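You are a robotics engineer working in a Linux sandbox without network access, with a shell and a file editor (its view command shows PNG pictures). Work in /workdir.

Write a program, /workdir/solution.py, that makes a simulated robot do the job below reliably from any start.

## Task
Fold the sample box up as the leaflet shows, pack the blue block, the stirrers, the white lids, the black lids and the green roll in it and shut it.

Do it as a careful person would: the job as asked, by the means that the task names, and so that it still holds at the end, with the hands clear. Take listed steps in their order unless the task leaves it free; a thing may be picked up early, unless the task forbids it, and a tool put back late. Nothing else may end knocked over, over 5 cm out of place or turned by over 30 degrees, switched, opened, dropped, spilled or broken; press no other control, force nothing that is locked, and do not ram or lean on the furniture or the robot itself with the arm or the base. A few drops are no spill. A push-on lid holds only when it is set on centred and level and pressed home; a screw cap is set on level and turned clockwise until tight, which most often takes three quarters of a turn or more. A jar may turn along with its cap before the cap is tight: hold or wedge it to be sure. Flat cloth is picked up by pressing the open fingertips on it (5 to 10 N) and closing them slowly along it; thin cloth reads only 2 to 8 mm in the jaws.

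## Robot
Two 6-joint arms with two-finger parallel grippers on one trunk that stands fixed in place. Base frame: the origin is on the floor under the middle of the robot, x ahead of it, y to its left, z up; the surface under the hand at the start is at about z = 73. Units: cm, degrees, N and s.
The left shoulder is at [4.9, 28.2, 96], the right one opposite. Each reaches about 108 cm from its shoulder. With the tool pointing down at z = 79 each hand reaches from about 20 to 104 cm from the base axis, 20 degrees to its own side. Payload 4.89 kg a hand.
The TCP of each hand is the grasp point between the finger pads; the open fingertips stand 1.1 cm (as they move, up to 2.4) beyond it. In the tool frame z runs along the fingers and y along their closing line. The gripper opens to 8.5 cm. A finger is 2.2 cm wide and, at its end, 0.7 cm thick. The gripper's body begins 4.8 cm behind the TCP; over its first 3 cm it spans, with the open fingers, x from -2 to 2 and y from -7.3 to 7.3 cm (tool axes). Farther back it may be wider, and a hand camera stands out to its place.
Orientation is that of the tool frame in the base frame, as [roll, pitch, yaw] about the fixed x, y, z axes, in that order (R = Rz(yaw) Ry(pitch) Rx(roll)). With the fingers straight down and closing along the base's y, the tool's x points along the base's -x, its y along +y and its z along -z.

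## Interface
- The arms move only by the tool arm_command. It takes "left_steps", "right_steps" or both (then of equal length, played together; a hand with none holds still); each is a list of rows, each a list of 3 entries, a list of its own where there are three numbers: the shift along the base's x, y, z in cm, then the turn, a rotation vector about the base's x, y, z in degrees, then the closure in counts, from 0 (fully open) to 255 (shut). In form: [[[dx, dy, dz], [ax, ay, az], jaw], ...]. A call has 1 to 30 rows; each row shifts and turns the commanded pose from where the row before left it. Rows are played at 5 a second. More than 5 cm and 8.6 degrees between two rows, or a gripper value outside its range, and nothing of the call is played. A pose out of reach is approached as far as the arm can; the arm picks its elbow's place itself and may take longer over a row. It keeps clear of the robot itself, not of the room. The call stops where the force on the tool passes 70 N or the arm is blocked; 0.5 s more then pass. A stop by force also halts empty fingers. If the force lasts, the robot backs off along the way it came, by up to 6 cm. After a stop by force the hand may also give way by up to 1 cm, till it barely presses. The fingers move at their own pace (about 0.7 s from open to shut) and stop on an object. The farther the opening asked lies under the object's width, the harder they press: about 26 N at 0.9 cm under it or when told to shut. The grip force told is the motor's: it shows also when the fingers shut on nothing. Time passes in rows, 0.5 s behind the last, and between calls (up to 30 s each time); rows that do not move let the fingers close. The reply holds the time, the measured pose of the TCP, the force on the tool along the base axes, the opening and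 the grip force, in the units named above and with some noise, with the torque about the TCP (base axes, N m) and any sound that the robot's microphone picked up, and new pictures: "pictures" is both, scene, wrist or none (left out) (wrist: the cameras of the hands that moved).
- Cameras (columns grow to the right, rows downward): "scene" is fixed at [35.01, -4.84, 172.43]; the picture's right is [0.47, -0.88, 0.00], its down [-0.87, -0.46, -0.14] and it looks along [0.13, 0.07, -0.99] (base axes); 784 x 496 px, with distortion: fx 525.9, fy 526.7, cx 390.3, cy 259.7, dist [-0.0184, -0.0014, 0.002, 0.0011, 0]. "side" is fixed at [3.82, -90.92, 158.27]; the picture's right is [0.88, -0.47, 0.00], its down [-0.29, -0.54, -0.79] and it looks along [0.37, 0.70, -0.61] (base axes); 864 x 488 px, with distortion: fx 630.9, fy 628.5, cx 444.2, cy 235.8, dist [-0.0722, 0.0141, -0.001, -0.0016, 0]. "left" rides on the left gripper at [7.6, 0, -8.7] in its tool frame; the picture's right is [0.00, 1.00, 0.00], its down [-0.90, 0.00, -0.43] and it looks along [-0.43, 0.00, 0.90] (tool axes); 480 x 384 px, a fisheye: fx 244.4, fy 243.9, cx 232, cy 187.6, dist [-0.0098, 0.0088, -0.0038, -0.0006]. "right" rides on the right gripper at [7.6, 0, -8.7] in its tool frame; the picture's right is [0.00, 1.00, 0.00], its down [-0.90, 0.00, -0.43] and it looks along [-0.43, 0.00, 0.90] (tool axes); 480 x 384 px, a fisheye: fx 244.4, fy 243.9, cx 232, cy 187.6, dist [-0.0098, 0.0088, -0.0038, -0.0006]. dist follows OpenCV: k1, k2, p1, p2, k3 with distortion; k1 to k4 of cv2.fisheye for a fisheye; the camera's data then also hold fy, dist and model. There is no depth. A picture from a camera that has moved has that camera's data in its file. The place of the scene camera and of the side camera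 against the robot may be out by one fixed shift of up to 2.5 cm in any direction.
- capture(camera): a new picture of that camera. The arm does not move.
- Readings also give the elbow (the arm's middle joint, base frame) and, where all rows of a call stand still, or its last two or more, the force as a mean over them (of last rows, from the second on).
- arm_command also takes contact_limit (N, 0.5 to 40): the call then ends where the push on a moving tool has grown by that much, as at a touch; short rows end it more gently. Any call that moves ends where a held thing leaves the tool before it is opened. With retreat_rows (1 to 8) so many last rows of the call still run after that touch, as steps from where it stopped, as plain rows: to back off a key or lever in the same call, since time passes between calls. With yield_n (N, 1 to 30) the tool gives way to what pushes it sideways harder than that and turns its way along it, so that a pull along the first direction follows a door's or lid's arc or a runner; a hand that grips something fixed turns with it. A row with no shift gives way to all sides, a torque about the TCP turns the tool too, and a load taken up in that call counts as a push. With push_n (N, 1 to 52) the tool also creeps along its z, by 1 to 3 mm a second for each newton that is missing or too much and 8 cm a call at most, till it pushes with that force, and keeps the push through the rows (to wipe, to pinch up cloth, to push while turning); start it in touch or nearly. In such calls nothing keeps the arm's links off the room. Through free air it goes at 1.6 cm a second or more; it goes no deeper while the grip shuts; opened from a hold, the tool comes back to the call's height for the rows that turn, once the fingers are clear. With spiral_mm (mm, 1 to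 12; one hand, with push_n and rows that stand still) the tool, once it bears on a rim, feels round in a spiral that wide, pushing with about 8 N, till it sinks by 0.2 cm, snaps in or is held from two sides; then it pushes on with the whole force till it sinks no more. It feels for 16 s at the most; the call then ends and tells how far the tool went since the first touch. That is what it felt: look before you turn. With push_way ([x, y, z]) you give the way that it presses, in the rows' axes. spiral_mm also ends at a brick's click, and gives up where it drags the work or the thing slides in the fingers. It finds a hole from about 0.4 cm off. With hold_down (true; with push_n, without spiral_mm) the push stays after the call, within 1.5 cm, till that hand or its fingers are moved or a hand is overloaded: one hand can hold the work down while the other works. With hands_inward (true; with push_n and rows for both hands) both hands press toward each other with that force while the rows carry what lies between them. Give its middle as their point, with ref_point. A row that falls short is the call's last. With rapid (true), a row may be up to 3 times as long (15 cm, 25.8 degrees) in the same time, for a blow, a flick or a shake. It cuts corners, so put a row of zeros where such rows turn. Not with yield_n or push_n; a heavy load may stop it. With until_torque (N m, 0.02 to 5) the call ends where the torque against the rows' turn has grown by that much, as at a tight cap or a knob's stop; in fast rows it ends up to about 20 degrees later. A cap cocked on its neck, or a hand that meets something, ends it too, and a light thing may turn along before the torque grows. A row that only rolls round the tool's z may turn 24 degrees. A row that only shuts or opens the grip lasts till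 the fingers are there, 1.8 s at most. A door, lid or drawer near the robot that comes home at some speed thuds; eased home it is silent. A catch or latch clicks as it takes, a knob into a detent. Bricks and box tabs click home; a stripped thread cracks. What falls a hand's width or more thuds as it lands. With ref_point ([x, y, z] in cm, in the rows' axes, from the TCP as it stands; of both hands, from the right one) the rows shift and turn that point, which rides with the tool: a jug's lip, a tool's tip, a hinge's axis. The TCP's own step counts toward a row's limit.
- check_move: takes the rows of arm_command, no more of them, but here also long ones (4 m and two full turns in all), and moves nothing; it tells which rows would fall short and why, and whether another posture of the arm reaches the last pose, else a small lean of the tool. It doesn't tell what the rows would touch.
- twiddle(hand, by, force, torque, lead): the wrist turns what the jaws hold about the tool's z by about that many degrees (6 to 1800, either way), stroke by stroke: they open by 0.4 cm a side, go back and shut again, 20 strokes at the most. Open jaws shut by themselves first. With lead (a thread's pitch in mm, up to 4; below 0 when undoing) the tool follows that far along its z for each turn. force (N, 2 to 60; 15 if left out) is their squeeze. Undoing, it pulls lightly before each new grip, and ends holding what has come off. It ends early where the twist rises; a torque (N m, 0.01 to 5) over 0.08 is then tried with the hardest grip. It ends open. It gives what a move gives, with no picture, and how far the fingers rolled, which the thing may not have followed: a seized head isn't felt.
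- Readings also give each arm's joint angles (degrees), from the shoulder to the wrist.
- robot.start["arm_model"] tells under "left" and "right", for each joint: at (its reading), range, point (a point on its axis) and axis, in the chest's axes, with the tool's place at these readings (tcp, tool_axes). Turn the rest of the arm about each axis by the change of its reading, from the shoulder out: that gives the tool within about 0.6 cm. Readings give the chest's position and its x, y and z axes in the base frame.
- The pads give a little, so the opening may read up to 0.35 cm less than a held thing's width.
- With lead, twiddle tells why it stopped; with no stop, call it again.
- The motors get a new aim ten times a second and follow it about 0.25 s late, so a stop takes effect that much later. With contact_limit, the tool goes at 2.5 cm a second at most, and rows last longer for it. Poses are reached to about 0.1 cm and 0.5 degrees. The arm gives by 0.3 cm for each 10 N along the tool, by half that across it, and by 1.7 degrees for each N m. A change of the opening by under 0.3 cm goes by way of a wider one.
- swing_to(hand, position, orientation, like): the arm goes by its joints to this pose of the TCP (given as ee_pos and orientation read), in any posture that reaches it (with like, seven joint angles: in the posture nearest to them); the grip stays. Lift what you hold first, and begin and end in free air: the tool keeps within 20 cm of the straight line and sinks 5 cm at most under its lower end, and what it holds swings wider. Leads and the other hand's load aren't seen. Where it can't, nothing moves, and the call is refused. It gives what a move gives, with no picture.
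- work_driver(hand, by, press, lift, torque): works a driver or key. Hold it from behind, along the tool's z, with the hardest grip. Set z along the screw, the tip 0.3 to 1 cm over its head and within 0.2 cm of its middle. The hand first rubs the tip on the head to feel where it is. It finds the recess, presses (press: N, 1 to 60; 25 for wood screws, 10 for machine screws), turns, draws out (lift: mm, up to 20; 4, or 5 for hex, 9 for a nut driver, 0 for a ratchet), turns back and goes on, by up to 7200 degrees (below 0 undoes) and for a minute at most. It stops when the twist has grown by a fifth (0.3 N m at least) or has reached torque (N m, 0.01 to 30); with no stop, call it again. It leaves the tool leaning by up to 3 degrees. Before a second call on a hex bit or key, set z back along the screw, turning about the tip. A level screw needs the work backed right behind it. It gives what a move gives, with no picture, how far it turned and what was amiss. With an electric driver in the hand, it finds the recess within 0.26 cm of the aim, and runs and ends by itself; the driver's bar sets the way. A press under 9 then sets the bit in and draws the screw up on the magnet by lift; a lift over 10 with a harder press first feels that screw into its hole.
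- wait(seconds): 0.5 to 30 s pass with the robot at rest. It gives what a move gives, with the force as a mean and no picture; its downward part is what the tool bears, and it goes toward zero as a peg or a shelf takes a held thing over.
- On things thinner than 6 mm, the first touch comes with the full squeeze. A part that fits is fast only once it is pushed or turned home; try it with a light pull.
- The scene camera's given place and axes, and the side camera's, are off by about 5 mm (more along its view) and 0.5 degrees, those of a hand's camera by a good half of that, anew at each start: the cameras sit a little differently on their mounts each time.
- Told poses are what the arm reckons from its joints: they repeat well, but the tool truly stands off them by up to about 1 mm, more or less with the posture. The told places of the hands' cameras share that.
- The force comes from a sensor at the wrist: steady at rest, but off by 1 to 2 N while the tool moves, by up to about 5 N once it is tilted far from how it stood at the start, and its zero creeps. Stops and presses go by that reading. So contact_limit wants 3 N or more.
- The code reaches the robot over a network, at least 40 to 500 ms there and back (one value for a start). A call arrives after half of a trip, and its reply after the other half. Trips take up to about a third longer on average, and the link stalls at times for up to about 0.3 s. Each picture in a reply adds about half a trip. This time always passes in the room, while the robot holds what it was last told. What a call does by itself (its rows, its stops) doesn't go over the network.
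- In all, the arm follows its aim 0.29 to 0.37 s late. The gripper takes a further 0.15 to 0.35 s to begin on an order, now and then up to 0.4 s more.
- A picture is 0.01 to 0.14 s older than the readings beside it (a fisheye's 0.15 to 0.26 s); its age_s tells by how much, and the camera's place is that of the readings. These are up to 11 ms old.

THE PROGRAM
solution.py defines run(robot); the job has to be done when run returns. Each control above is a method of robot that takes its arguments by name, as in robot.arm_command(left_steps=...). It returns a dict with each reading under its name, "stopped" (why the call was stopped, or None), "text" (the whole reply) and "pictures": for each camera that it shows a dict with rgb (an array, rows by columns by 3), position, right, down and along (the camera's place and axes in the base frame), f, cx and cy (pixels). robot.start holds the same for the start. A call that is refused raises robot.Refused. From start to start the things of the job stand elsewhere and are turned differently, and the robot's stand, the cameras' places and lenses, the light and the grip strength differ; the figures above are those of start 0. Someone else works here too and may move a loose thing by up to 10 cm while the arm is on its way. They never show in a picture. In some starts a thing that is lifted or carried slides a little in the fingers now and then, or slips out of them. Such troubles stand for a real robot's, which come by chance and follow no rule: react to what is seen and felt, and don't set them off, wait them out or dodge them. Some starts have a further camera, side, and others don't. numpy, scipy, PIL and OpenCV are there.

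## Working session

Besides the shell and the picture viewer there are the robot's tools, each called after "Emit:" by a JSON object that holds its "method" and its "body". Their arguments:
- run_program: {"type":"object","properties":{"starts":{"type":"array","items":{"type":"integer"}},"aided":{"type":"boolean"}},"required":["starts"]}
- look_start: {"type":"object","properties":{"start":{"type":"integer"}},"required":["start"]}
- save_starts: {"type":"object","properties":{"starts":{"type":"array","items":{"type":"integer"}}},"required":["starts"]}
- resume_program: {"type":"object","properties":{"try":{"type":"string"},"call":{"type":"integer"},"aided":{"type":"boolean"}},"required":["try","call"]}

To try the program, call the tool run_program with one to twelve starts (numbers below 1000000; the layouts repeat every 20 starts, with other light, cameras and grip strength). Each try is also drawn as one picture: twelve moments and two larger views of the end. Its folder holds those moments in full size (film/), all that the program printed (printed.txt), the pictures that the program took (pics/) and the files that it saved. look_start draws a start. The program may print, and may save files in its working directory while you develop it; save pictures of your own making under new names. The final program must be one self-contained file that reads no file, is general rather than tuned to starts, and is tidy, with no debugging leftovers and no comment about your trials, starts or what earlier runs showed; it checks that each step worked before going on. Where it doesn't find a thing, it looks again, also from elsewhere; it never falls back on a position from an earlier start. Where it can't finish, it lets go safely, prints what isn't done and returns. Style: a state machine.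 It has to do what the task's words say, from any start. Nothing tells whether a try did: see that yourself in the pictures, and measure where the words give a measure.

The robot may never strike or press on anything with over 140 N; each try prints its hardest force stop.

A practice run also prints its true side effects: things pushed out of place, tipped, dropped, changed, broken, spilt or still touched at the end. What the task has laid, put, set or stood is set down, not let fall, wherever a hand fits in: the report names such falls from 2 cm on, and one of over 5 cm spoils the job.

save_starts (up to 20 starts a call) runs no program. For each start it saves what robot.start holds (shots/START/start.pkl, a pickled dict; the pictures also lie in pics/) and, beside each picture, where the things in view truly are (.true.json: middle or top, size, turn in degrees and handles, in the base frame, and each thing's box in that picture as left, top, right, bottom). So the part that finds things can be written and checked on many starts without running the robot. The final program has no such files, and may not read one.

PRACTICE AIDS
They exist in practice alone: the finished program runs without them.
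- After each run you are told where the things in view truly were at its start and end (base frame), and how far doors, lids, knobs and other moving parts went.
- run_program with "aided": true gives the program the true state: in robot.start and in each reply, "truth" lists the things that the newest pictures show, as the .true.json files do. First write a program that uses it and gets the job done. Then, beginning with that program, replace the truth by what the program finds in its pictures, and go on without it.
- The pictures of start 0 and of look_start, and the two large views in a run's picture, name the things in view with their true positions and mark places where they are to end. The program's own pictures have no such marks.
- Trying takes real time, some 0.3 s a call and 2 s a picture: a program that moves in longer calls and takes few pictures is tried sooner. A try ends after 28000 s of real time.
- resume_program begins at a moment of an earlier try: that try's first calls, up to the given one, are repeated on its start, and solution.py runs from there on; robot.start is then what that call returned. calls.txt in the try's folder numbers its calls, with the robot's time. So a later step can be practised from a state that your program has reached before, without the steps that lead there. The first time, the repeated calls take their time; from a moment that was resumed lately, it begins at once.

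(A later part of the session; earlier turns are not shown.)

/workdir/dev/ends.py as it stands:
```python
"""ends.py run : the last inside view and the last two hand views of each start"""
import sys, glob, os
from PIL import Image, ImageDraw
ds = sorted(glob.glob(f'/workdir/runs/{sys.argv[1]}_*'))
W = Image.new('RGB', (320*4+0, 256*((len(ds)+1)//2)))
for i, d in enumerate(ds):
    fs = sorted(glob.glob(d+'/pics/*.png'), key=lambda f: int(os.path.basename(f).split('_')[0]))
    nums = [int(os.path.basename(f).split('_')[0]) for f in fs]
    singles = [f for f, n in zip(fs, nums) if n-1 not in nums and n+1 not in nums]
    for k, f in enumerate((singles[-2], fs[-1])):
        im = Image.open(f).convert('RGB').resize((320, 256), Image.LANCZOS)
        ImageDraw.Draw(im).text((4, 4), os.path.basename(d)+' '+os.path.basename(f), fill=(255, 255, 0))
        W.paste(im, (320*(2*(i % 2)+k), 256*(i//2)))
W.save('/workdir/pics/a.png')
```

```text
truly, at the start (base frame, cm): sample box middle [47.2, 4.2, 73.1], turned -63.0 degrees; blue block middle [51.1, 26.5, 73.8], turned 174.0 degrees; sample box inside top [47.3, 4.3, 73.3], turned -63.0 degrees; stirrers middle [38.4, -20.6, 73.8], turned 94.0 degrees; white lids middle [41.2, 23.8, 73.8], turned 107.0 degrees; black lids middle [63.8, -22.8, 73.8], turned -179.0 degrees; green roll middle [33.5, 21.6, 73.8], turned 80.0 degrees; sample box left lid wing middle [59.9, 23.0, 73.1], turned to 0.0 degrees (shut 90.0, open 0.0); brass thumb nut middle [52.7, -40.7, 79.9], turned -90.0 degrees; sample box right side middle [52.6, -6.5, 73.1], turned to 0.0 degrees (shut 90.0, open 0.0); sample box left back ear middle [50.6, 19.4, 73.1], turned to 0.0 degrees (shut 90.0, open 0.0); sample box lid flap middle [72.7, 17.1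, 73.1], turned to 0.0 degrees (shut 90.0, open 0.0); sample box lid middle [64.6, 13.0, 73.1], turned to 0.0 degrees (shut 90.0, open 0.0); sample box right back ear middle [61.5, -2.0, 73.1], turned to 0.0 degrees (shut 90.0, open 0.0); rusty wheel middle [44.7, -29.5, 74.1], turned -90.0 degrees; folded blue t-shirt middle [53.1, 50.8, 75.9], turned -89.0 degrees
truly, at the end (base frame, cm): sample box middle [47.6, 4.5, 73.1], turned -65.0 degrees; blue block middle [46.0, 3.0, 74.1], turned -138.0 degrees; sample box inside top [47.8, 4.6, 73.3], turned -65.0 degrees; stirrers middle [44.2, 8.5, 74.1], turned 61.0 degrees; white lids middle [49.4, -1.0, 74.1], turned 63.0 degrees; black lids middle [49.5, 9.5, 74.1], turned -169.0 degrees; green roll middle [52.9, 3.3, 74.1], turned 127.0 degrees; sample box left back ear middle [51.3, 14.0, 75.5], turned to 89.5 degrees (shut 90.0, open 0.0); sample box left lid wing middle [44.1, 13.0, 75.9], turned to 90.4 degrees (shut 90.0, open 0.0); sample box lid middle [48.3, 4.8, 77.7], turned to 93.6 degrees (shut 90.0, open 0.0); sample box left side middle [43.5, 13.2, 75.5], turned to 89.6 degrees (shut 90.0, open 0.0); sample box back wall middle [54.7, 7.8, 75.5], turned to 87.4 degrees (shut 90.0, open 0.0); brass thumb nut middle [52.7, -40.7, 79.9], turned -90.0 degrees; sample box right lid wing middle [51.9, -3.6, 75.9], turned to 92.1 degrees (shut 90.0, open 0.0); sample box right side middle [51.7, -4.2, 75.5], turned to 90.2 degrees (shut 90.0, open 0.0); rusty wheel middle [44.7, -29.5, 74.1], turned -90.0 degrees
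truly, parts that move: sample box left lid wing turns from 90 (shut) to 0 (open) degrees: 0 at the start, 0 to 171.1 on the way, 90.4 at the end; sample box right side turns from 90 (shut) to 0 (open) degrees: 0 at the start, 0 to 152.8 on the way, 90.2 at the end; sample box left back ear turns from 90 (shut) to 0 (open) degrees: 0 at the start, -59.2 to 168.4 on the way, 89.5 at the end; sample box lid flap turns from 90 (shut) to 0 (open) degrees: 0 at the start, 0 to 140 on the way, 86.1 at the end; sample box lid turns from 90 (shut) to 0 (open) degrees: 0 at the start, -2.3 to 93.6 on the way, 93.6 at the end; sample box right back ear turns from 90 (shut) to 0 (open) degrees: 0 at the start, -47.8 to 166.9 on the way, 89.5 at the end; sample box left side turns from 90 (shut) to 0 (open) degrees: 0 at the start, 0 to 156.1 on the way, 89.6 at the end; sample box right front ear turns from 90 (shut) to 0 (open) degrees: -0 at the start, -47.8 to 154.6 on the way, 89.6 at the end
The box is folded, packed and shut.

start 116: the program ran to its end; ended at 726 s after 316 calls; force stops 0; side effects: none; picture: runs/043_start116/film.png
truly, at the start (base frame, cm): sample box middle [46.9, 10.2, 73.1], turned -62.0 degrees; blue block middle [77.6, 31.6, 73.8], turned 156.0 degrees; sample box inside top [47.1, 10.3, 73.3], turned -62.0 degrees; stirrers middle [41.7, -14.2, 73.8], turned -95.0 degrees; white lids middle [37.0, 29.1, 73.8], turned -94.0 degrees; black lids middle [61.3, -14.6, 73.8], turned 86.0 degrees; green roll middle [57.2, 33.2, 73.8], turned -42.0 degrees; folded blue t-shirt middle [53.1, 55.8, 75.9], turned -89.0 degrees; sample box right side middle [52.5, -0.4, 73.1], turned to 0.0 degrees (shut 90.0, open 0.0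); folded red t-shirt middle [53.8, 56.1, 73.9], turned -91.0 degrees; sample box right front ear middle [43.5, -5.2, 73.1], turned to -0.0 degrees (shut 90.0, open 0.0); sample box right back ear middle [61.3, 4.3, 73.1], turned to 0.0 degrees (shut 90.0, open 0.0); sample box left back ear middle [50.1, 25.5, 73.1], turned to 0.0 degrees (shut 90.0, open 0.0); sample box left lid wing middle [59.3, 29.2, 73.1], turned to 0.0 degrees (shut 90.0, open 0.0); rusty wheel middle [44.7, -24.5, 74.1], turned -90.0 degrees; brass thumb nut middle [52.7, -35.7, 79.9], turned -90.0 degrees
truly, at the end (base frame, cm): sample box middle [47.2, 10.2, 73.1], turned -64.0 degrees; blue block middle [45.5, 8.8, 74.1], turned -137.0 degrees; sample box inside top [47.3, 10.3, 73.3], turned -64.0 degrees; stirrers middle [43.4, 13.6, 74.1], turned -119.0 degrees; white lids middle [48.9, 5.1, 74.1], turned -122.0 degrees; black lids middle [49.1, 14.8, 74.1], turned 89.0 degrees; green roll middle [52.7, 9.2, 74.1], turned -9.0 degrees; sample box lid middle [47.8, 10.6, 77.7], turned to 94.1 degrees (shut 90.0, open 0.0); sample box left back ear middle [50.6, 19.8, 75.5], turned to 89.5 degrees (shut 90.0, open 0.0); brass thumb nut middle [52.7, -35.7, 79.9], turned -90.0 degrees; sample box left lid wing middle [43.5, 18.7, 75.9], turned to 90.2 degrees (shut 90.0, open 0.0); sample box back wall middle [54.1, 13.7, 75.5], turned to 87.4 degrees (shut 90.0, open 0.0); sample box left side middle [42.9, 18.9, 75.5], turned to 89.6 degrees (shut 90.0, open 0.0); sample box wall top middle [40.6, 7.0, 77.9], turned to 83.6 degrees (shut 90.0, open 0.0); rusty wheel middle [44.7, -24.5, 74.1], turned -90.0 degrees; sample box left front ear middle [37.6, 13.0, 75.5], turned to 89.6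 degrees (shut 90.0, open 0.0)
truly, parts that move: sample box right side turns from 90 (shut) to 0 (open) degrees: 0 at the start, 0 to 152.5 on the way, 90.2 at the end; sample box right front ear turns from 90 (shut) to 0 (open) degrees: -0 at the start, -46.6 to 155.3 on the way, 89.6 at the end; sample box right back ear turns from 90 (shut) to 0 (open) degrees: 0 at the start, -46.6 to 167.5 on the way, 89.4 at the end; sample box left back ear turns from 90 (shut) to 0 (open) degrees: 0 at the start, -57.2 to 168.1 on the way, 89.5 at the end; sample box left lid wing turns from 90 (shut) to 0 (open) degrees: 0 at the start, 0 to 172 on the way, 90.2 at the end; sample box back wall turns from 90 (shut) to 0 (open) degrees: -0 at the start, -0 to 87.4 on the way, 87.4 at the end; sample box left side turns from 90 (shut) to 0 (open) degrees: 0 at the start, 0 to 155.5 on the way, 89.6 at the end; sample box lid turns from 90 (shut) to 0 (open) degrees: 0 at the start, -2.6 to 94.1 on the way, 94.1 at the end
The box is folded, packed and shut.

start 117: the program ran to its end; ended at 645 s after 313 calls; force stops 0; side effects: none; picture: runs/043_start117/film.png
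truly, at the start (base frame, cm): sample box middle [40.2, 11.1, 73.1], turned -90.0 degrees; blue block middle [58.0, 29.9, 73.8], turned 24.0 degrees; sample box inside top [40.4, 11.1, 73.3], turned -90.0 degrees; stirrers middle [29.0, -11.6, 73.8], turned -119.0 degrees; white lids middle [30.7, 31.5, 73.8], turned 135.0 degrees; black lids middle [37.4, -11.3, 73.8], turned -86.0 degrees; green roll middle [40.8, 30.5, 73.8], turned 1.0 degrees; sample box right lid wing middle [60.0, 0.1, 73.1], turned to 0.0 degrees (shut 90.0, open 0.0); folded blue t-shirt middle [43.1, 55.8, 75.9], turned -89.0 degrees; leaflet middle [83.1, 9.5, 86.3], turned -89.0 degrees; folded red t-shirt middle [43.8, 56.1, 73.9], turned -91.0 degrees; sample box right back ear middle [50.2, -0.9, 73.1], turned to 0.0 degrees (shut 90.0, open 0.0); sample box lid flap middle [68.8, 11.1, 73.1], turned to 0.0 degrees (shut 90.0, open 0.0); sample box lid middle [59.7, 11.1, 73.1], turned to 0.0 degrees (shut 90.0, open 0.0); leaflet middle [68.6, -41.5, 86.3], turned -90.0 degrees; sample box left back ear middle [50.1, 23.1, 73.1], turned to 0.0 degrees (shut 90.0, open 0.0)
truly, at the end (base frame, cm): sample box middle [38.6, 11.3, 73.1], turned -91.0 degrees; blue block middle [36.5, 10.6, 74.1], turned 15.0 degrees; sample box inside top [38.8, 11.3, 73.3], turned -91.0 degrees; stirrers middle [37.2, 16.1, 74.1], turned -146.0 degrees; white lids middle [37.7, 5.5, 74.1], turned 65.0 degrees; black lids middle [42.4, 14.5, 74.1], turned -135.0 degrees; green roll middle [42.7, 7.8, 74.1], turned 7.0 degrees; sample box left back ear middle [46.1, 18.1, 75.5], turned to 89.5 degrees (shut 90.0, open 0.0); sample box lid middle [39.2, 11.3, 77.5], turned to 93.4 degrees (shut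 90.0, open 0.0); brass thumb nut middle [42.7, -35.7, 79.9], turned -90.0 degrees; sample box back wall middle [46.3, 11.1, 75.5], turned to 89.3 degrees (shut 90.0, open 0.0); sample box left lid wing middle [39.2, 20.5, 75.7], turned to 89.2 degrees (shut 90.0, open 0.0); sample box left side middle [38.9, 21.0, 75.5], turned to 89.5 degrees (shut 90.0, open 0.0); sample box right back ear middle [45.8, 4.1, 75.5], turned to 90.0 degrees (shut 90.0, open 0.0); sample box wall top middle [31.3, 11.5, 77.9], turned to 82.8 degrees (shut 90.0, open 0.0); rusty wheel middle [34.7, -24.5, 74.1], turned -90.0 degrees
truly, parts that move: sample box right lid wing turns from 90 (shut) to 0 (open) degrees: 0 at the start, 0 to 170.7 on the way, 91.2 at the end; sample box right back ear turns from 90 (shut) to 0 (open) degrees: 0 at the start, -53.9 to 168.1 on the way, 90 at the end; sample box lid flap turns from 90 (shut) to 0 (open) degrees: 0 at the start, 0 to 138.5 on the way, 86.7 at the end; sample box lid turns from 90 (shut) to 0 (open) degrees: 0 at the start, -2.3 to 93.4 on the way, 93.4 at the end; sample box left back ear turns from 90 (shut) to 0 (open) degrees: 0 at the start, -55.7 to 168 on the way, 89.5 at the end; sample box back wall turns from 90 (shut) to 0 (open) degrees: -0 at the start, -0.1 to 89.3 on the way, 89.3 at the end; sample box left lid wing turns from 90 (shut) to 0 (open) degrees: 0 at the start, -0.8 to 169.8 on the way, 89.2 at the end; sample box left side turns from 90 (shut) to 0 (open) degrees: 0 at the start, 0 to 155.1 on the way, 89.5 at the end
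The box is folded, packed and shut.

start 118: the program ran to its end; ended at 687 s after 295 calls; force stops 0; side effects: none; picture: runs/043_start118/film.png
truly, at the start (base frame, cm): sample box middle [46.4, -3.5, 73.1], turned -87.0 degrees; blue block middle [56.1, 13.4, 73.8], turned 178.0 degrees; sample box inside top [46.6, -3.5, 73.3], turned -87.0 degrees; stirrers middle [59.1, -23.9, 73.8], turned -46.0 degrees; white lids middle [26.8, 11.5, 73.8], turned -41.0 degrees; black lids middle [36.9, -32.6, 73.8], turned 174.0 degrees; green roll middle [44.3, 14.4, 73.8], turned 41.0 degrees; sample box right side middle [47.0, -15.5, 73.1], turned to 0.0 degrees (shut 90.0, open 0.0); sample box right back ear middle [56.9, -15.0, 73.1], turned to 0.0 degrees (shut 90.0, open 0.0); folded blue t-shirt middle [48.1, 35.8, 75.9], turned -89.0 degrees; folded red t-shirt middle [48.8, 36.1, 73.9], turned -91.0 degrees; sample box right front ear middle [36.8, -15.9, 73.1], turned to -0.0 degrees (shut 90.0, open 0.0); sample box right lid wing middle [66.7, -13.6, 73.1], turned to 0.0 degrees (shut 90.0, open 0.0); sample box left lid wing middle [65.7, 8.4, 73.1], turned to 0.0 degrees (shut 90.0, open 0.0); sample box back wall middle [56.5, -3.0, 73.1], turned to -0.0 degrees (shut 90.0, open 0.0); sample box left back ear middle [55.8, 9.0, 73.1], turned to 0.0 degrees (shut 90.0, open 0.0)
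truly, at the end (base frame, cm): sample box middle [44.3, -2.8, 73.1], turned -85.0 degrees; blue block middle [42.2, -3.6, 74.1], turned -159.0 degrees; sample box inside top [44.5, -2.8, 73.3], turned -85.0 degrees; stirrers middle [42.4, 2.3, 74.1], turned 40.0 degrees; white lids middle [43.9, -8.6, 74.1], turned -91.0 degrees; black lids middle [47.6, 1.0, 74.1], turned 162.0 degrees; green roll middle [48.6, -5.8, 74.1], turned 97.0 degrees; sample box right lid wing middle [45.6, -11.9, 75.7], turned to 92.3 degrees (shut 90.0, open 0.0); sample box right side middle [45.1, -12.4, 75.5], turned to 90.2 degrees (shut 90.0, open 0.0); sample box right back ear middle [52.2, -9.1, 75.5], turned to 89.4 degrees (shut 90.0, open 0.0); sample box lid middle [45.0, -2.8, 77.5], turned to 94.9 degrees (shut 90.0, open 0.0); sample box left lid wing middle [44.0, 6.4, 75.7], turned to 90.2 degrees (shut 90.0, open 0.0); sample box left side middle [43.5, 6.8, 75.5], turned to 89.7 degrees (shut 90.0, open 0.0); sample box left back ear middle [51.0, 4.8, 75.5], turned to 89.4 degrees (shut 90.0, open 0.0); sample box right front ear middle [37.6, -10.1, 75.5], turned to 89.6 degrees (shut 90.0, open 0.0); folded blue t-shirt middle [48.1, 35.8, 75.9], turned -89.0 degrees
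truly, parts that move: sample box right side turns from 90 (shut) to 0 (open) degrees: 0 at the start, 0 to 154.2 on the way, 90.2 at the end; sample box right back ear turns from 90 (shut) to 0 (open) degrees: 0 at the start, -53 to 166.4 on the way, 89.4 at the end; sample box right front ear turns from 90 (shut) to 0 (open) degrees: -0 at the start, -53 to 156.2 on the way, 89.6 at the end; sample box right lid wing turns from 90 (shut) to 0 (open) degrees: 0 at the start, 0 to 171.5 on the way, 92.3 at the end; sample box left lid wing turns from 90 (shut) to 0 (open) degrees: 0 at the start, 0 to 168.5 on the way, 90.2 at the end; sample box back wall turns from 90 (shut) to 0 (open) degrees: -0 at the start, -0.1 to 81.9 on the way, 10.6 at the end; sample box left back ear turns from 90 (shut) to 0 (open) degrees: 0 at the start, -49.5 to 170.3 on the way, 89.4 at the end; sample box left side turns from 90 (shut) to 0 (open) degrees: 0 at the start, 0 to 153.3 on the way, 89.7 at the end
The box is folded, packed and shut.

start 119: the program ran to its end; ended at 641 s after 301 calls; force stops 0; side effects: none; picture: runs/043_start119/film.png
truly, at the start (base frame, cm): sample box middle [47.3, -1.7, 73.1], turned -67.0 degrees; blue block middle [66.9, 22.0, 73.8], turned 172.0 degrees; sample box inside top [47.5, -1.6, 73.3], turned -67.0 degrees; stirrers middle [33.8, -26.2, 73.8], turned 109.0 degrees; white lids middle [34.1, 18.4, 73.8], turned 12.0 degrees; black lids middle [56.1, -22.9, 73.8], turned -77.0 degrees; green roll middle [42.7, 19.6, 73.8], turned 18.0 degrees; sample box right side middle [52.0, -12.8, 73.1], turned to 0.0 degrees (shut 90.0, open 0.0); folded blue t-shirt middle [53.1, 45.8, 75.9], turned -89.0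 degrees; sample box right front ear middle [42.5, -16.7, 73.1], turned to -0.0 degrees (shut 90.0, open 0.0); sample box right back ear middle [61.2, -8.9, 73.1], turned to 0.0 degrees (shut 90.0, open 0.0); sample box left lid wing middle [61.3, 16.1, 73.1], turned to 0.0 degrees (shut 90.0, open 0.0); folded red t-shirt middle [53.8, 46.1, 73.9], turned -91.0 degrees; rusty wheel middle [44.7, -34.5, 74.1], turned -90.0 degrees; sample box left back ear middle [51.9, 13.2, 73.1], turned to 0.0 degrees (shut 90.0, open 0.0); brass thumb nut middle [52.7, -45.7, 79.9], turned -90.0 degrees
truly, at the end (base frame, cm): sample box middle [47.8, -1.4, 73.1], turned -69.0 degrees; blue block middle [46.0, -2.6, 74.1], turned -142.0 degrees; sample box inside top [48.0, -1.3, 73.3], turned -69.0 degrees; stirrers middle [44.5, 2.7, 74.1], turned -124.0 degrees; white lids middle [49.1, -6.9, 74.1], turned -11.0 degrees; black lids middle [50.1, 3.1, 74.1], turned -66.0 degrees; green roll middle [52.8, -2.9, 74.1], turned 61.0 degrees; sample box right lid wing middle [51.6, -9.7, 75.9], turned to 92.8 degrees (shut 90.0, open 0.0); sample box right side middle [51.3, -10.4, 75.5], turned to 90.2 degrees (shut 90.0, open 0.0); sample box right front ear middle [43.4, -10.3, 75.5], turned to 89.6 degrees (shut 90.0, open 0.0); sample box left back ear middle [52.2, 7.8, 75.5], turned to 89.4 degrees (shut 90.0, open 0.0); sample box left lid wing middle [45.0, 7.4, 75.8], turned to 90.1 degrees (shut 90.0, open 0.0); sample box wall top middle [41.0, -4.0, 77.8], turned to 93.4 degrees (shut 90.0, open 0.0); sample box left side middle [44.4, 7.6, 75.5], turned to 89.7 degrees (shut 90.0, open 0.0); sample box lid middle [48.5, -1.1, 77.6], turned to 94.2 degrees (shut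 90.0, open 0.0); sample box right back ear middle [57.2, -5.3, 75.5], turned to 89.4 degrees (shut 90.0, open 0.0)
truly, parts that move: sample box right side turns from 90 (shut) to 0 (open) degrees: 0 at the start, 0 to 154.4 on the way, 90.2 at the end; sample box right front ear turns from 90 (shut) to 0 (open) degrees: -0 at the start, -53.2 to 154.7 on the way, 89.6 at the end; sample box right back ear turns from 90 (shut) to 0 (open) degrees: 0 at the start, -53.1 to 167.2 on the way, 89.4 at the end; sample box left lid wing turns from 90 (shut) to 0 (open) degrees: 0 at the start, 0 to 171.9 on the way, 90.1 at the end; sample box left back ear turns from 90 (shut) to 0 (open) degrees: 0 at the start, -59.6 to 169.2 on the way, 89.4 at the end; sample box left side turns from 90 (shut) to 0 (open) degrees: 0 at the start, 0 to 156.2 on the way, 89.7 at the end; sample box front wall turns from 90 (shut) to 0 (open) degrees: -0 at the start, -0 to 92.7 on the way, 89.4 at the end; sample box back wall turns from 90 (shut) to 0 (open) degrees: -0 at the start, -0 to 82.3 on the way, 10.5 at the end
The box is folded, packed and shut.

start 120: the program ran to its end; ended at 712 s after 316 calls; force stops 0; side effects: none; picture: runs/043_start120/film.png
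truly, at the start (base frame, cm): sample box middle [42.4, -6.0, 73.1], turned -102.0 degrees; blue block middle [66.7, 11.6, 73.8], turned -81.0 degrees; sample box inside top [42.6, -6.0, 73.3], turned -102.0 degrees; stirrers middle [36.9, -27.6, 73.8], turned 79.0 degrees; white lids middle [37.8, 18.2, 73.8], turned -96.0 degrees; black lids middle [49.9, -29.3, 73.8], turned 23.0 degrees; green roll middle [52.8, 16.1, 73.8], turned -65.0 degrees; sample box right lid wing middle [59.5, -20.9, 73.1], turned to 0.0 degrees (shut 90.0, open 0.0); sample box right back ear middle [49.7, -19.8, 73.1], turned to 0.0 degrees (shut 90.0, open 0.0); sample box lid middle [61.5, -10.1, 73.1], turned to 0.0 degrees (shut 90.0, open 0.0); sample box back wall middle [52.3, -8.1, 73.1], turned to -0.0 degrees (shut 90.0, open 0.0); sample box lid flap middle [70.4, -12.0, 73.1], turned to 0.0 degrees (shut 90.0, open 0.0); sample box right side middle [39.9, -17.8, 73.1], turned to 0.0 degrees (shut 90.0, open 0.0); folded blue t-shirt middle [48.1, 40.8, 75.9], turned -89.0 degrees; brass thumb nut middle [47.7, -50.7, 79.9], turned -90.0 degrees; folded red t-shirt middle [48.8, 41.1, 73.9], turned -91.0 degrees
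truly, at the end (base frame, cm): sample box middle [35.3, -4.8, 73.1], turned -100.0 degrees; blue block middle [32.9, -5.2, 74.1], turned 8.0 degrees; sample box inside top [35.4, -4.8, 73.3], turned -100.0 degrees; stirrers middle [34.4, 0.2, 74.1], turned 26.0 degrees; white lids middle [33.5, -10.5, 74.1], turned -159.0 degrees; black lids middle [39.4, -2.4, 74.1], turned -1.0 degrees; green roll middle [39.0, -9.0, 74.1], turned -52.0 degrees; sample box right back ear middle [41.3, -12.9, 75.5], turned to 89.8 degrees (shut 90.0, open 0.0); sample box back wall middle [42.9, -6.1, 75.5], turned to 87.3 degrees (shut 90.0, open 0.0); sample box right lid wing middle [34.1, -13.9, 76.1], turned to 89.9 degrees (shut 90.0, open 0.0); sample box lid middle [36.0, -4.9, 77.9], turned to 92.3 degrees (shut 90.0, open 0.0); sample box right side middle [33.6, -14.3, 75.5], turned to 89.6 degrees (shut 90.0, open 0.0); sample box left lid wing middle [37.2, 4.1, 76.1], turned to 92.7 degrees (shut 90.0, open 0.0); sample box left back ear middle [43.7, 0.9, 75.5], turned to 89.5 degrees (shut 90.0, open 0.0); sample box left side middle [36.9, 4.7, 75.5], turned to 90.4 degrees (shut 90.0, open 0.0); folded blue t-shirt middle [48.1, 40.8, 75.9], turned -89.0 degrees
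truly, parts that move: sample box right lid wing turns from 90 (shut) to 0 (open) degrees: 0 at the start, -0.1 to 168.8 on the way, 89.9 at the end; sample box right back ear turns from 90 (shut) to 0 (open) degrees: 0 at the start, -56.6 to 168.7 on the way, 89.8 at the end; sample box lid turns from 90 (shut) to 0 (open) degrees: 0 at the start, -2.5 to 92.3 on the way, 92.3 at the end; sample box back wall turns from 90 (shut) to 0 (open) degrees: -0 at the start, -0.1 to 87.3 on the way, 87.3 at the end; sample box lid flap turns from 90 (shut) to 0 (open) degrees: 0 at the start, 0 to 141.4 on the way, 87.2 at the end; sample box right side turns from 90 (shut) to 0 (open) degrees: 0 at the start, 0 to 155.3 on the way, 89.6 at the end; sample box left side turns from 90 (shut) to 0 (open) degrees: 0 at the start, 0 to 156.6 on the way, 90.4 at the end; sample box left back ear turns from 90 (shut) to 0 (open) degrees: 0 at the start, -60.9 to 167.3 on the way, 89.5 at the end
CHECK_FOLD: the back wall rests at 5 degrees
The box is folded, packed and shut.

start 127: the program ran to its end; ended at 667 s after 308 calls; force stops 0; side effects: none; picture: runs/043_start127/film.png
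truly, at the start (base frame, cm): sample box middle [66.3, -0.8, 73.1], turned 89.0 degrees; blue block middle [68.5, 20.9, 73.8], turned -132.0 degrees; sample box inside top [66.1, -0.8, 73.3], turned 89.0 degrees; stirrers middle [51.4, -21.8, 73.8], turned -169.0 degrees; white lids middle [43.9, 20.6, 73.8], turned 157.0 degrees; black lids middle [63.4, -23.8, 73.8], turned 20.0 degrees; green roll middle [52.2, 19.7, 73.8], turned 37.0 degrees; sample box left back ear middle [56.2, -12.6, 73.1], turned to 0.0 degrees (shut 90.0, open 0.0); rusty wheel middle [49.7, -34.5, 74.1], turned -90.0 degrees; sample box right side middle [66.4, 11.2, 73.1], turned to 0.0 degrees (shut 90.0, open 0.0); sample box right back ear middle [56.5, 11.3, 73.1], turned to 0.0 degrees (shut 90.0, open 0.0); folded blue t-shirt middle [58.1, 45.8, 75.9], turned -89.0 degrees; brass thumb nut middle [57.7, -45.7, 79.9], turned -90.0 degrees; sample box left side middle [66.1, -12.8, 73.1], turned to 0.0 degrees (shut 90.0, open 0.0); folded red t-shirt middle [58.8, 46.1, 73.9], turned -91.0 degrees; sample box left lid wing middle [46.3, -11.5, 73.1], turned to 0.0 degrees (shut 90.0, open 0.0)
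truly, at the end (base frame, cm): sample box middle [68.4, -1.4, 73.1], turned 98.0 degrees; blue block middle [70.4, -0.6, 74.1], turned -156.0 degrees; sample box inside top [68.2, -1.4, 73.3], turned 98.0 degrees; stirrers middle [70.6, -6.2, 74.1], turned -137.0 degrees; white lids middle [68.6, 4.1, 74.1], turned 110.0 degrees; black lids middle [65.6, -5.4, 74.1], turned 12.0 degrees; green roll middle [63.9, 1.3, 74.1], turned 70.0 degrees; sample box left back ear middle [62.1, -9.3, 75.5], turned to 89.4 degrees (shut 90.0, open 0.0); sample box right back ear middle [60.2, 4.6, 75.5], turned to 89.5 degrees (shut 90.0, open 0.0); rusty wheel middle [49.7, -34.5, 74.1], turned -90.0 degrees; sample box right lid wing middle [66.8, 7.6, 76.1], turned to 91.6 degrees (shut 90.0, open 0.0); sample box back wall middle [60.7, -2.4, 75.5], turned to 87.3 degrees (shut 90.0, open 0.0); sample box left lid wing middle [69.2, -10.6, 76.1], turned to 90.2 degrees (shut 90.0, open 0.0); sample box right side middle [67.1, 8.2, 75.5], turned to 90.0 degrees (shut 90.0, open 0.0); sample box left side middle [69.7, -11.0, 75.5], turned to 89.5 degrees (shut 90.0, open 0.0); sample box lid middle [67.7, -1.5, 77.9], turned to 92.4 degrees (shut 90.0, open 0.0)
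truly, parts that move: sample box left back ear turns from 90 (shut) to 0 (open) degrees: 0 at the start, -42.4 to 167 on the way, 89.4 at the end; sample box right side turns from 90 (shut) to 0 (open) degrees: 0 at the start, 0 to 151.6 on the way, 90 at the end; sample box right back ear turns from 90 (shut) to 0 (open) degrees: 0 at the start, -43.6 to 168.5 on the way, 89.5 at the end; sample box left side turns from 90 (shut) to 0 (open) degrees: 0 at the start, 0 to 151.2 on the way, 89.5 at the end; sample box left lid wing turns from 90 (shut) to 0 (open) degrees: 0 at the start, 0 to 170.7 on the way, 90.2 at the end; sample box right lid wing turns from 90 (shut) to 0 (open) degrees: 0 at the start, 0 to 171.4 on the way, 91.6 at the end; sample box lid turns from 90 (shut) to 0 (open) degrees: 0 at the start, -2.6 to 92.4 on the way, 92.4 at the end; sample box back wall turns from 90 (shut) to 0 (open) degrees: -0 at the start, -0 to 87.3 on the way, 87.3 at the end
PACK: stopped in row 3 (left hand): the held thing left the tool; the commanded pose is now the measured one
CHECK_PACK: no green roll at the right place in the box
The box is folded, packed and shut.

start 129: the program ran to its end; ended at 756 s after 309 calls; force stops 0; side effects: none; picture: runs/043_start129/film.png
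truly, at the start (base frame, cm): sample box middle [51.5, -2.7, 73.1], turned -89.0 degrees; blue block middle [75.1, 20.1, 73.8], turned 71.0 degrees; sample box inside top [51.7, -2.7, 73.3], turned -89.0 degrees; stirrers middle [38.3, -24.1, 73.8], turned 81.0 degrees; white lids middle [39.4, 21.3, 73.8], turned 131.0 degrees; black lids middle [59.1, -23.4, 73.8], turned -46.0 degrees; green roll middle [63.7, 17.4, 73.8], turned 37.0 degrees; sample box left back ear middle [61.2, 9.5, 73.1], turned to 0.0 degrees (shut 90.0, open 0.0); leaflet middle [78.6, -51.5, 86.3], turned -90.0 degrees; sample box left lid wing middle [71.1, 8.8, 73.1], turned to 0.0 degrees (shut 90.0, open 0.0); sample box left side middle [51.2, 9.3, 73.1], turned to 0.0 degrees (shut 90.0, open 0.0); brass thumb nut middle [52.7, -45.7, 79.9], turned -90.0 degrees; folded blue t-shirt middle [53.0, 45.8, 75.9], turned -89.0 degrees; folded red t-shirt middle [53.7, 46.1, 73.9], turned -91.0 degrees; yellow bridge middle [52.7, -51.5, 78.6], turned -90.0 degrees; sample box back wall middle [61.5, -2.4, 73.1], turned to -0.0 degrees (shut 90.0, open 0.0)
truly, at the end (base frame, cm): sample box middle [48.7, -2.9, 73.1], turned -84.0 degrees; blue block middle [46.7, -3.8, 74.1], turned 23.0 degrees; sample box inside top [48.9, -2.9, 73.3], turned -84.0 degrees; stirrers middle [46.6, 1.7, 74.1], turned 41.0 degrees; white lids middle [48.5, -8.8, 74.1], turned 83.0 degrees; black lids middle [52.3, 0.5, 74.1], turned -69.0 degrees; green roll middle [53.2, -6.1, 74.1], turned 65.0 degrees; sample box right lid wing middle [50.1, -11.9, 75.9], turned to 92.3 degrees (shut 90.0, open 0.0); sample box right side middle [49.7, -12.5, 75.5], turned to 90.0 degrees (shut 90.0, open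 0.0); sample box lid middle [49.4, -2.8, 77.6], turned to 94.2 degrees (shut 90.0, open 0.0); sample box right front ear middle [42.1, -10.3, 75.5], turned to 89.6 degrees (shut 90.0, open 0.0); sample box left lid wing middle [48.2, 6.3, 75.8], turned to 90.2 degrees (shut 90.0, open 0.0); sample box right back ear middle [56.7, -9.1, 75.5], turned to 89.4 degrees (shut 90.0, open 0.0); sample box left side middle [47.7, 6.7, 75.5], turned to 89.7 degrees (shut 90.0, open 0.0); sample box wall top middle [41.4, -3.6, 77.8], turned to 93.7 degrees (shut 90.0, open 0.0); sample box left back ear middle [55.3, 4.8, 75.5], turned to 89.4 degrees (shut 90.0, open 0.0)
truly, parts that move: sample box left back ear turns from 90 (shut) to 0 (open) degrees: 0 at the start, -52.3 to 167.5 on the way, 89.4 at the end; sample box left lid wing turns from 90 (shut) to 0 (open) degrees: 0 at the start, 0 to 172 on the way, 90.2 at the end; sample box left side turns from 90 (shut) to 0 (open) degrees: 0 at the start, 0 to 154.1 on the way, 89.7 at the end; sample box back wall turns from 90 (shut) to 0 (open) degrees: -0 at the start, -0.2 to 82.2 on the way, 10.5 at the end; sample box right side turns from 90 (shut) to 0 (open) degrees: 0 at the start, 0 to 152.6 on the way, 90 at the end; sample box right front ear turns from 90 (shut) to 0 (open) degrees: -0 at the start, -47.2 to 156.4 on the way, 89.6 at the end; sample box right back ear turns from 90 (shut) to 0 (open) degrees: 0 at the start, -47.2 to 168.3 on the way, 89.4 at the end; sample box left front ear turns from 90 (shut) to 0 (open) degrees: -0 at the start, -52.3 to 155.6 on the way, 89.6 at the end
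CHECK_FOLD: the back wall rests at 4 degrees
The box is folded, packed and shut.

start 124: the program ran to its end; ended at 722 s after 299 calls; force stops 0; side effects: none; picture: runs/043_start124/film.png
truly, at the start (base frame, cm): sample box middle [42.5, 1.1, 73.1], turned -89.0 degrees; blue block middle [62.1, 22.0, 73.8], turned 149.0 degrees; sample box inside top [42.7, 1.1, 73.3], turned -89.0 degrees; stirrers middle [27.8, -20.6, 73.8], turned 146.0 degrees; white lids middle [26.8, 22.0, 73.8], turned -41.0 degrees; black lids middle [47.7, -26.2, 73.8], turned 142.0 degrees; green roll middle [42.0, 21.1, 73.8], turned -106.0 degrees; sample box right back ear middle [52.6, -10.7, 73.1], turned to 0.0 degrees (shut 90.0, open 0.0); sample box right lid wing middle [62.5, -9.6, 73.1], turned to 0.0 degrees (shut 90.0, open 0.0); sample box left lid wing middle [62.2, 12.4, 73.1], turned to 0.0 degrees (shut 90.0, open 0.0); sample box right side middle [42.7, -10.9, 73.1], turned to 0.0 degrees (shut 90.0, open 0.0); sample box left back ear middle [52.3, 13.3, 73.1], turned to 0.0 degrees (shut 90.0, open 0.0); sample box back wall middle [52.5, 1.3, 73.1], turned to -0.0 degrees (shut 90.0, open 0.0); sample box lid middle [62.0, 1.4, 73.1], turned to 0.0 degrees (shut 90.0, open 0.0); brass thumb nut middle [42.7, -45.7, 79.9], turned -90.0 degrees; leaflet middle [83.7, -2.2, 86.3], turned -90.0 degrees
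truly, at the end (base frame, cm): sample box middle [39.0, 1.5, 73.1], turned -90.0 degrees; blue block middle [37.0, 0.8, 74.1], turned -165.0 degrees; sample box inside top [39.2, 1.5, 73.3], turned -90.0 degrees; stirrers middle [37.8, 6.5, 74.1], turned -146.0 degrees; white lids middle [38.4, -4.2, 74.1], turned -95.0 degrees; black lids middle [42.9, 4.8, 74.1], turned 127.0 degrees; green roll middle [43.4, -1.8, 74.1], turned -85.0 degrees; sample box left back ear middle [46.3, 8.4, 75.5], turned to 90.7 degrees (shut 90.0, open 0.0); sample box left lid wing middle [39.4, 10.6, 75.7], turned to 91.4 degrees (shut 90.0, open 0.0); sample box left side middle [39.1, 11.1, 75.5], turned to 90.5 degrees (shut 90.0, open 0.0); sample box right back ear middle [46.3, -5.6, 75.5], turned to 89.5 degrees (shut 90.0, open 0.0); sample box right lid wing middle [39.3, -7.7, 75.7], turned to 89.3 degrees (shut 90.0, open 0.0); sample box right side middle [39.0, -8.2, 75.5], turned to 89.5 degrees (shut 90.0, open 0.0); sample box lid middle [39.6, 1.5, 77.5], turned to 93.7 degrees (shut 90.0, open 0.0); sample box back wall middle [46.7, 1.4, 75.5], turned to 88.9 degrees (shut 90.0, open 0.0); sample box left front ear middle [31.7, 8.2, 75.5], turned to 89.6 degrees (shut 90.0, open 0.0)
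truly, parts that move: sample box right back ear turns from 90 (shut) to 0 (open) degrees: 0 at the start, -48.4 to 166.2 on the way, 89.5 at the end; sample box right lid wing turns from 90 (shut) to 0 (open) degrees: 0 at the start, 0 to 169.9 on the way, 89.3 at the end; sample box left lid wing turns from 90 (shut) to 0 (open) degrees: 0 at the start, -1.4 to 168.9 on the way, 91.4 at the end; sample box right side turns from 90 (shut) to 0 (open) degrees: 0 at the start, 0 to 152.9 on the way, 89.5 at the end; sample box left back ear turns from 90 (shut) to 0 (open) degrees: 0 at the start, -50.3 to 169.6 on the way, 90.7 at the end; sample box back wall turns from 90 (shut) to 0 (open) degrees: -0 at the start, -0.1 to 88.9 on the way, 88.9 at the end; sample box lid turns from 90 (shut) to 0 (open) degrees: 0 at the start, -2.4 to 93.7 on the way, 93.7 at the end; sample box left side turns from 90 (shut) to 0 (open) degrees: 0 at the start, 0 to 153.5 on the way, 90.5 at the end
The box is folded, packed and shut.
```

```bash
cd /workdir && cp solution.py /tmp/good_043.py && cp -r dev /tmp/dev_backup_043 && python3 dev/ends.py 043 && cp pics/a.png pics/b.png && cat dev/dbg.py && cat dev/show.py | head -40
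```

```text
import pickle, time, traceback, base64
np.set_printoptions(suppress=True, precision=2)
def LOG(*a):
    with open('log.txt', 'a') as f: print(*a, file=f)
SHORT={'right side':'RS','left side':'LS','right front ear':'RFE','left front ear':'LFE','right back ear':'RBE','left back ear':'LBE','front wall':'FW','wall top':'WT','inner wall':'IW','back wall':'BW','lid':'LID','lid flap':'FLAP','right lid wing':'RW','left lid wing':'LW'}
MINE={**SHORT,'flap':'FLAP','right wing':'RW','left wing':'LW'}
DBG = {'n': 0, 'job': None, 'truth': {}, 'takes': 0, 'tag': ''}
def note_truth(r):
    for t in r.get('truth', []): DBG['truth'][t['name']] = t
def truth_line(r):
    o = []; d = {}
    for t in r.get('truth', []):
        if t['name'] == 'sample box': o.insert(0, f"box{t['centre']} yaw{wrap(t['yaw']+90):.1f} tilt{t['tilt']}")
        elif 'now' in t and t['name'][11:] in SHORT: d[SHORT[t['name'][11:]]] = t['now']
    return ' '.join(o + [f'{k}={d[k]:.0f}' for k in SHORT.values() if k in d and abs(d[k]) > 1.5])
class Spy:
    def __init__(s, robot, start=None):
        s.r = robot; s.start = start or robot.start; s.Refused = robot.Refused; note_truth(robot.start)
    def __getattr__(s, name):
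        def call(**kw):
            r = getattr(s.r, name)(**kw); DBG['n'] += 1; sc = DBG['job'].scene; note_truth(r)
            F = sc.box if sc.pose is not None else Frame(0, 0, 73, 0)
            o = f"  [{DBG['n']}]"
            if name == 'capture': o += f" SEE {kw['camera']} " + truth_line(r)
            elif name == 'check_move': o += ' check ' + ('SHORT' if 'fall short' in r['text'] else 'ok')
            else:
                o += f" t={r['t']}" + (' cl' if 'contact_limit' in kw else '') + (' press' if 'push_n' in kw else '')
                for h in HANDS:
                    R = Rotation.from_euler('xyz', r[h+'_orientation'], degrees=True).as_matrix(); w = r[h+'_grip_width']
                    p = F.to_local(np.array(r[h+'_ee_pos']) + R[:, 2]*tip_reach(min(w, OPEN))); f = np.array(r[h+'_ft_force']) @ F.axes
                    if h+'_steps' in kw or name != 'arm_command': o += f" | {h[0].upper()} {p[0]:.2f},{p[1]:.2f},{p[2]:.2f} F{f[0]:.0f},{f[1]:.0f},{f[2]:.0f} w{w:.2f}" + (f" g{r[h+'_grip_force']:.0f}" if r[h+'_grip_force'] > 2 else '')
                    elif abs(f[2]) > 4: o += f" | {h[0]} {f[2]:.0f}N"
                o += ' ' + ' '.join(l[:160] for l in r['text'].split('\n') if not l.startswith(('t:', 'left_', 'right_', 'chest', 'left joints', 'right joints')))
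            if DBG.get('verbose') and name == 'arm_command': o += ' :: ' + truth_line(r)
            LOG(o)
            return r
        return call
_take = Scene.take
def take(self, hands=HANDS):
    _take(self, hands)
    DBG['takes'] += 1
    pickle.dump(dict(n=DBG['n'], tag=DBG['tag'], pictures={v.name: v.picture for v in self.views},
                     grippers=[(*self.arms.pose(h), self.arms.opening(h)) for h in HANDS], truth=dict(DBG['truth']),
                     pose=self.pose, level=self.level, angles=self.angles, mounts=self.mounts, tones=self.table_tones,
                     items={i.name: i.pose for i in self.items}), open(f"take_{DBG['n']:03d}.pkl", 'wb'))
Scene.take = take
_fit_box = fit_box
def fit_box(views, angles, pose, spread, calibrate=False):
    F = _fit_box(views, angles, pose, spread, calibrate); p, q = F.pose, F.share
    t = DBG['truth'].get('sample box'); e = ''
    if t: e = f"err {np.array([*(p[:2]-t['centre'][:2]), wrap(p[2]-t['yaw']-90)])}"
    LOG(f"    fit {'L' if spread is LOOSE else 'T'} {p} share {q:.2f} {e} " + ' '.join(f'{MINE[k]}={v:.0f}' for k, v in F.angles.items() if v not in (0, 90) and 'ear' not in k))
    return F
_crease_range = crease_range
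def crease_range(views, angles, pose, name):
    r = _crease_range(views, angles, pose, name); LOG(f"    crease {MINE[name]} {r[0]}..{r[1]}"); return r
_spot = Scene.spot
def spot(self, item, around, shift):
    r = _spot(self, item, around, shift); t = DBG['truth'].get(item.name); e = ''
    if r and t: e = f"err {item.pose[:2]-t['centre'][:2]}" + ('' if item.round else f" {wrap(2*(item.pose[2]-t['yaw']))/2:.0f}")
    if r and self.level_at(item.pose): e += f' at {self.box.to_local([*item.pose[:2], 0])[:2]} {wrap(2 * (item.pose[2] - self.pose[2])) / 2:.0f}'
    if (r and shift > 4) or len(self.views) == 1: LOG(f"    spot {item.name} r{shift} {'seen' if r else 'NOT SEEN'} {item.pose} {e}")
    return r
Scene.spot = spot
def snapshot(job):
    sc, rig = job.scene, job.rig
    return dict(mounts=sc.mounts, tones=sc.table_tones, pose=sc.pose, level=sc.level, angles=sc.angles,
                items=[i.pose for i in sc.items], slots=[i.slot for i in sc.items], todo=[s.name for s in job.todo], packed=[i.name for i in job.packed],
                holder=rig.holder, felt=rig.felt_table, aim=rig.arms.aim, width=rig.arms.width, n=DBG['n'],
                reading={k: v for k, v in rig.arms.reading.items() if k not in ('pictures', 'truth')}, start=DBG['start'])
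class DevJob(Job):
    STOP = None
def _wrap_state(state):
    name = state.name.lower()
    def method(self):
        DBG['tag'] = state.name + ' ' + (self.step.name if self.todo else '')
        if state is State.CHOOSE:
            pickle.dump(snapshot(self), open(f"state_{DBG['n']:03d}.pkl", 'wb'))
            if self.todo and self.step.name == self.STOP: return State.END
        else: LOG(f"== {DBG['tag']} (after call {DBG['n']}, cpu {time.process_time():.0f})")
        if state is State.SURVEY and DBG.get('resume'):
            DBG['resume'] = False; self.scene.take(); self.scene.wide_views = self.scene.views; return State.CHOOSE
        try: return getattr(Job, name)(self)
        except (Failed, self.refused) as e:
            LOG(f"!! {type(e).__name__} {e}"); raise
    setattr(DevJob, name, method)
for _s in State:
    if _s is not State.END: _wrap_state(_s)
def dev_run(robot, blob=None, stop=None):
    S = min(pickle.loads(base64.b64decode(blob)), key=lambda S: np.abs(np.subtract(S['reading']['left_ee_pos'], robot.start['left_ee_pos'])).sum() + abs(S['reading']['t'] - robot.start['t']) / 10) if blob else None
    DBG['start'] = S['start'] if S else {k: v for k, v in robot.start.items() if k not in ('pictures', 'truth')}
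    job = DBG['job'] = DevJob(Spy(robot, DBG['start'])); job.STOP = stop
    if S:
        sc, rig = job.scene, job.rig
        sc.mounts, sc.table_tones, sc.pose, sc.level, sc.angles = S['mounts'], S['tones'], S['pose'], S['level'], S['angles']
        for i, p in zip(sc.items, S['items']): i.pose = p
        job.todo = job.todo[[s.name for s in job.todo].index(S['todo'][0]):]; job.packed = [i for i in sc.items if i.name in S['packed']]
        rig.holder, rig.felt_table, rig.arms.aim, rig.arms.width, rig.arms.reading = S['holder'], S['felt'], S['aim'], S['width'], S['reading']
        DBG['n'] = S['n']; DBG['resume'] = True
    try: job.run()
    except SystemExit: pass
    except Exception:
        LOG(traceback.format_exc()); print(traceback.format_exc())
    LOG(f"== END t={job.rig.arms.reading['t']} calls {DBG['n']} cpu {time.process_time():.0f}")

def SEE(rig, *cams):
    for c in cams:
        try: rig.arms.robot.capture(camera=c)
        except rig.arms.robot.Refused: pass
"""show.py run n n n ... : pictures of the captures with these log numbers"""
import sys, glob, re, os
from PIL import Image, ImageDraw
run = sys.argv[1]; d = f'/workdir/runs/{run}'
caps = [int(m.group(1)) for m in re.finditer(r'\[(\d+)\] SEE', open(d + '/log.txt').read())]
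fs = sorted(glob.glob(d + '/pics/*.png'), key=lambda f: int(os.path.basename(f).split('_')[0]))
fs = fs[len(fs) - len(caps):]
ims = []
for a in sys.argv[2:]:
    n, *crop = a.split(':')
    im = Image.open(fs[caps.index(int(n))]).convert('RGB')
    if crop:
        x, y, w = map(int, crop); im = im.crop((x - w, y - int(w * .8), x + w, y + int(w * .8))).resize((480, 384), Image.BICUBIC)
    ImageDraw.Draw(im).text((3, 3), n, fill=(255, 255, 0)); ims.append(im)
w = max(i.width for i in ims); h = max(i.height for i in ims); c = max(1, 1500 // w) if w < 700 else 2
S = Image.new('RGB', (w * min(c, len(ims)), h * ((len(ims) + c - 1) // c)))
for k, i in enumerate(ims): S.paste(i, (k % c * w, k // c * h))
S.save('/workdir/pics/a.png')
```

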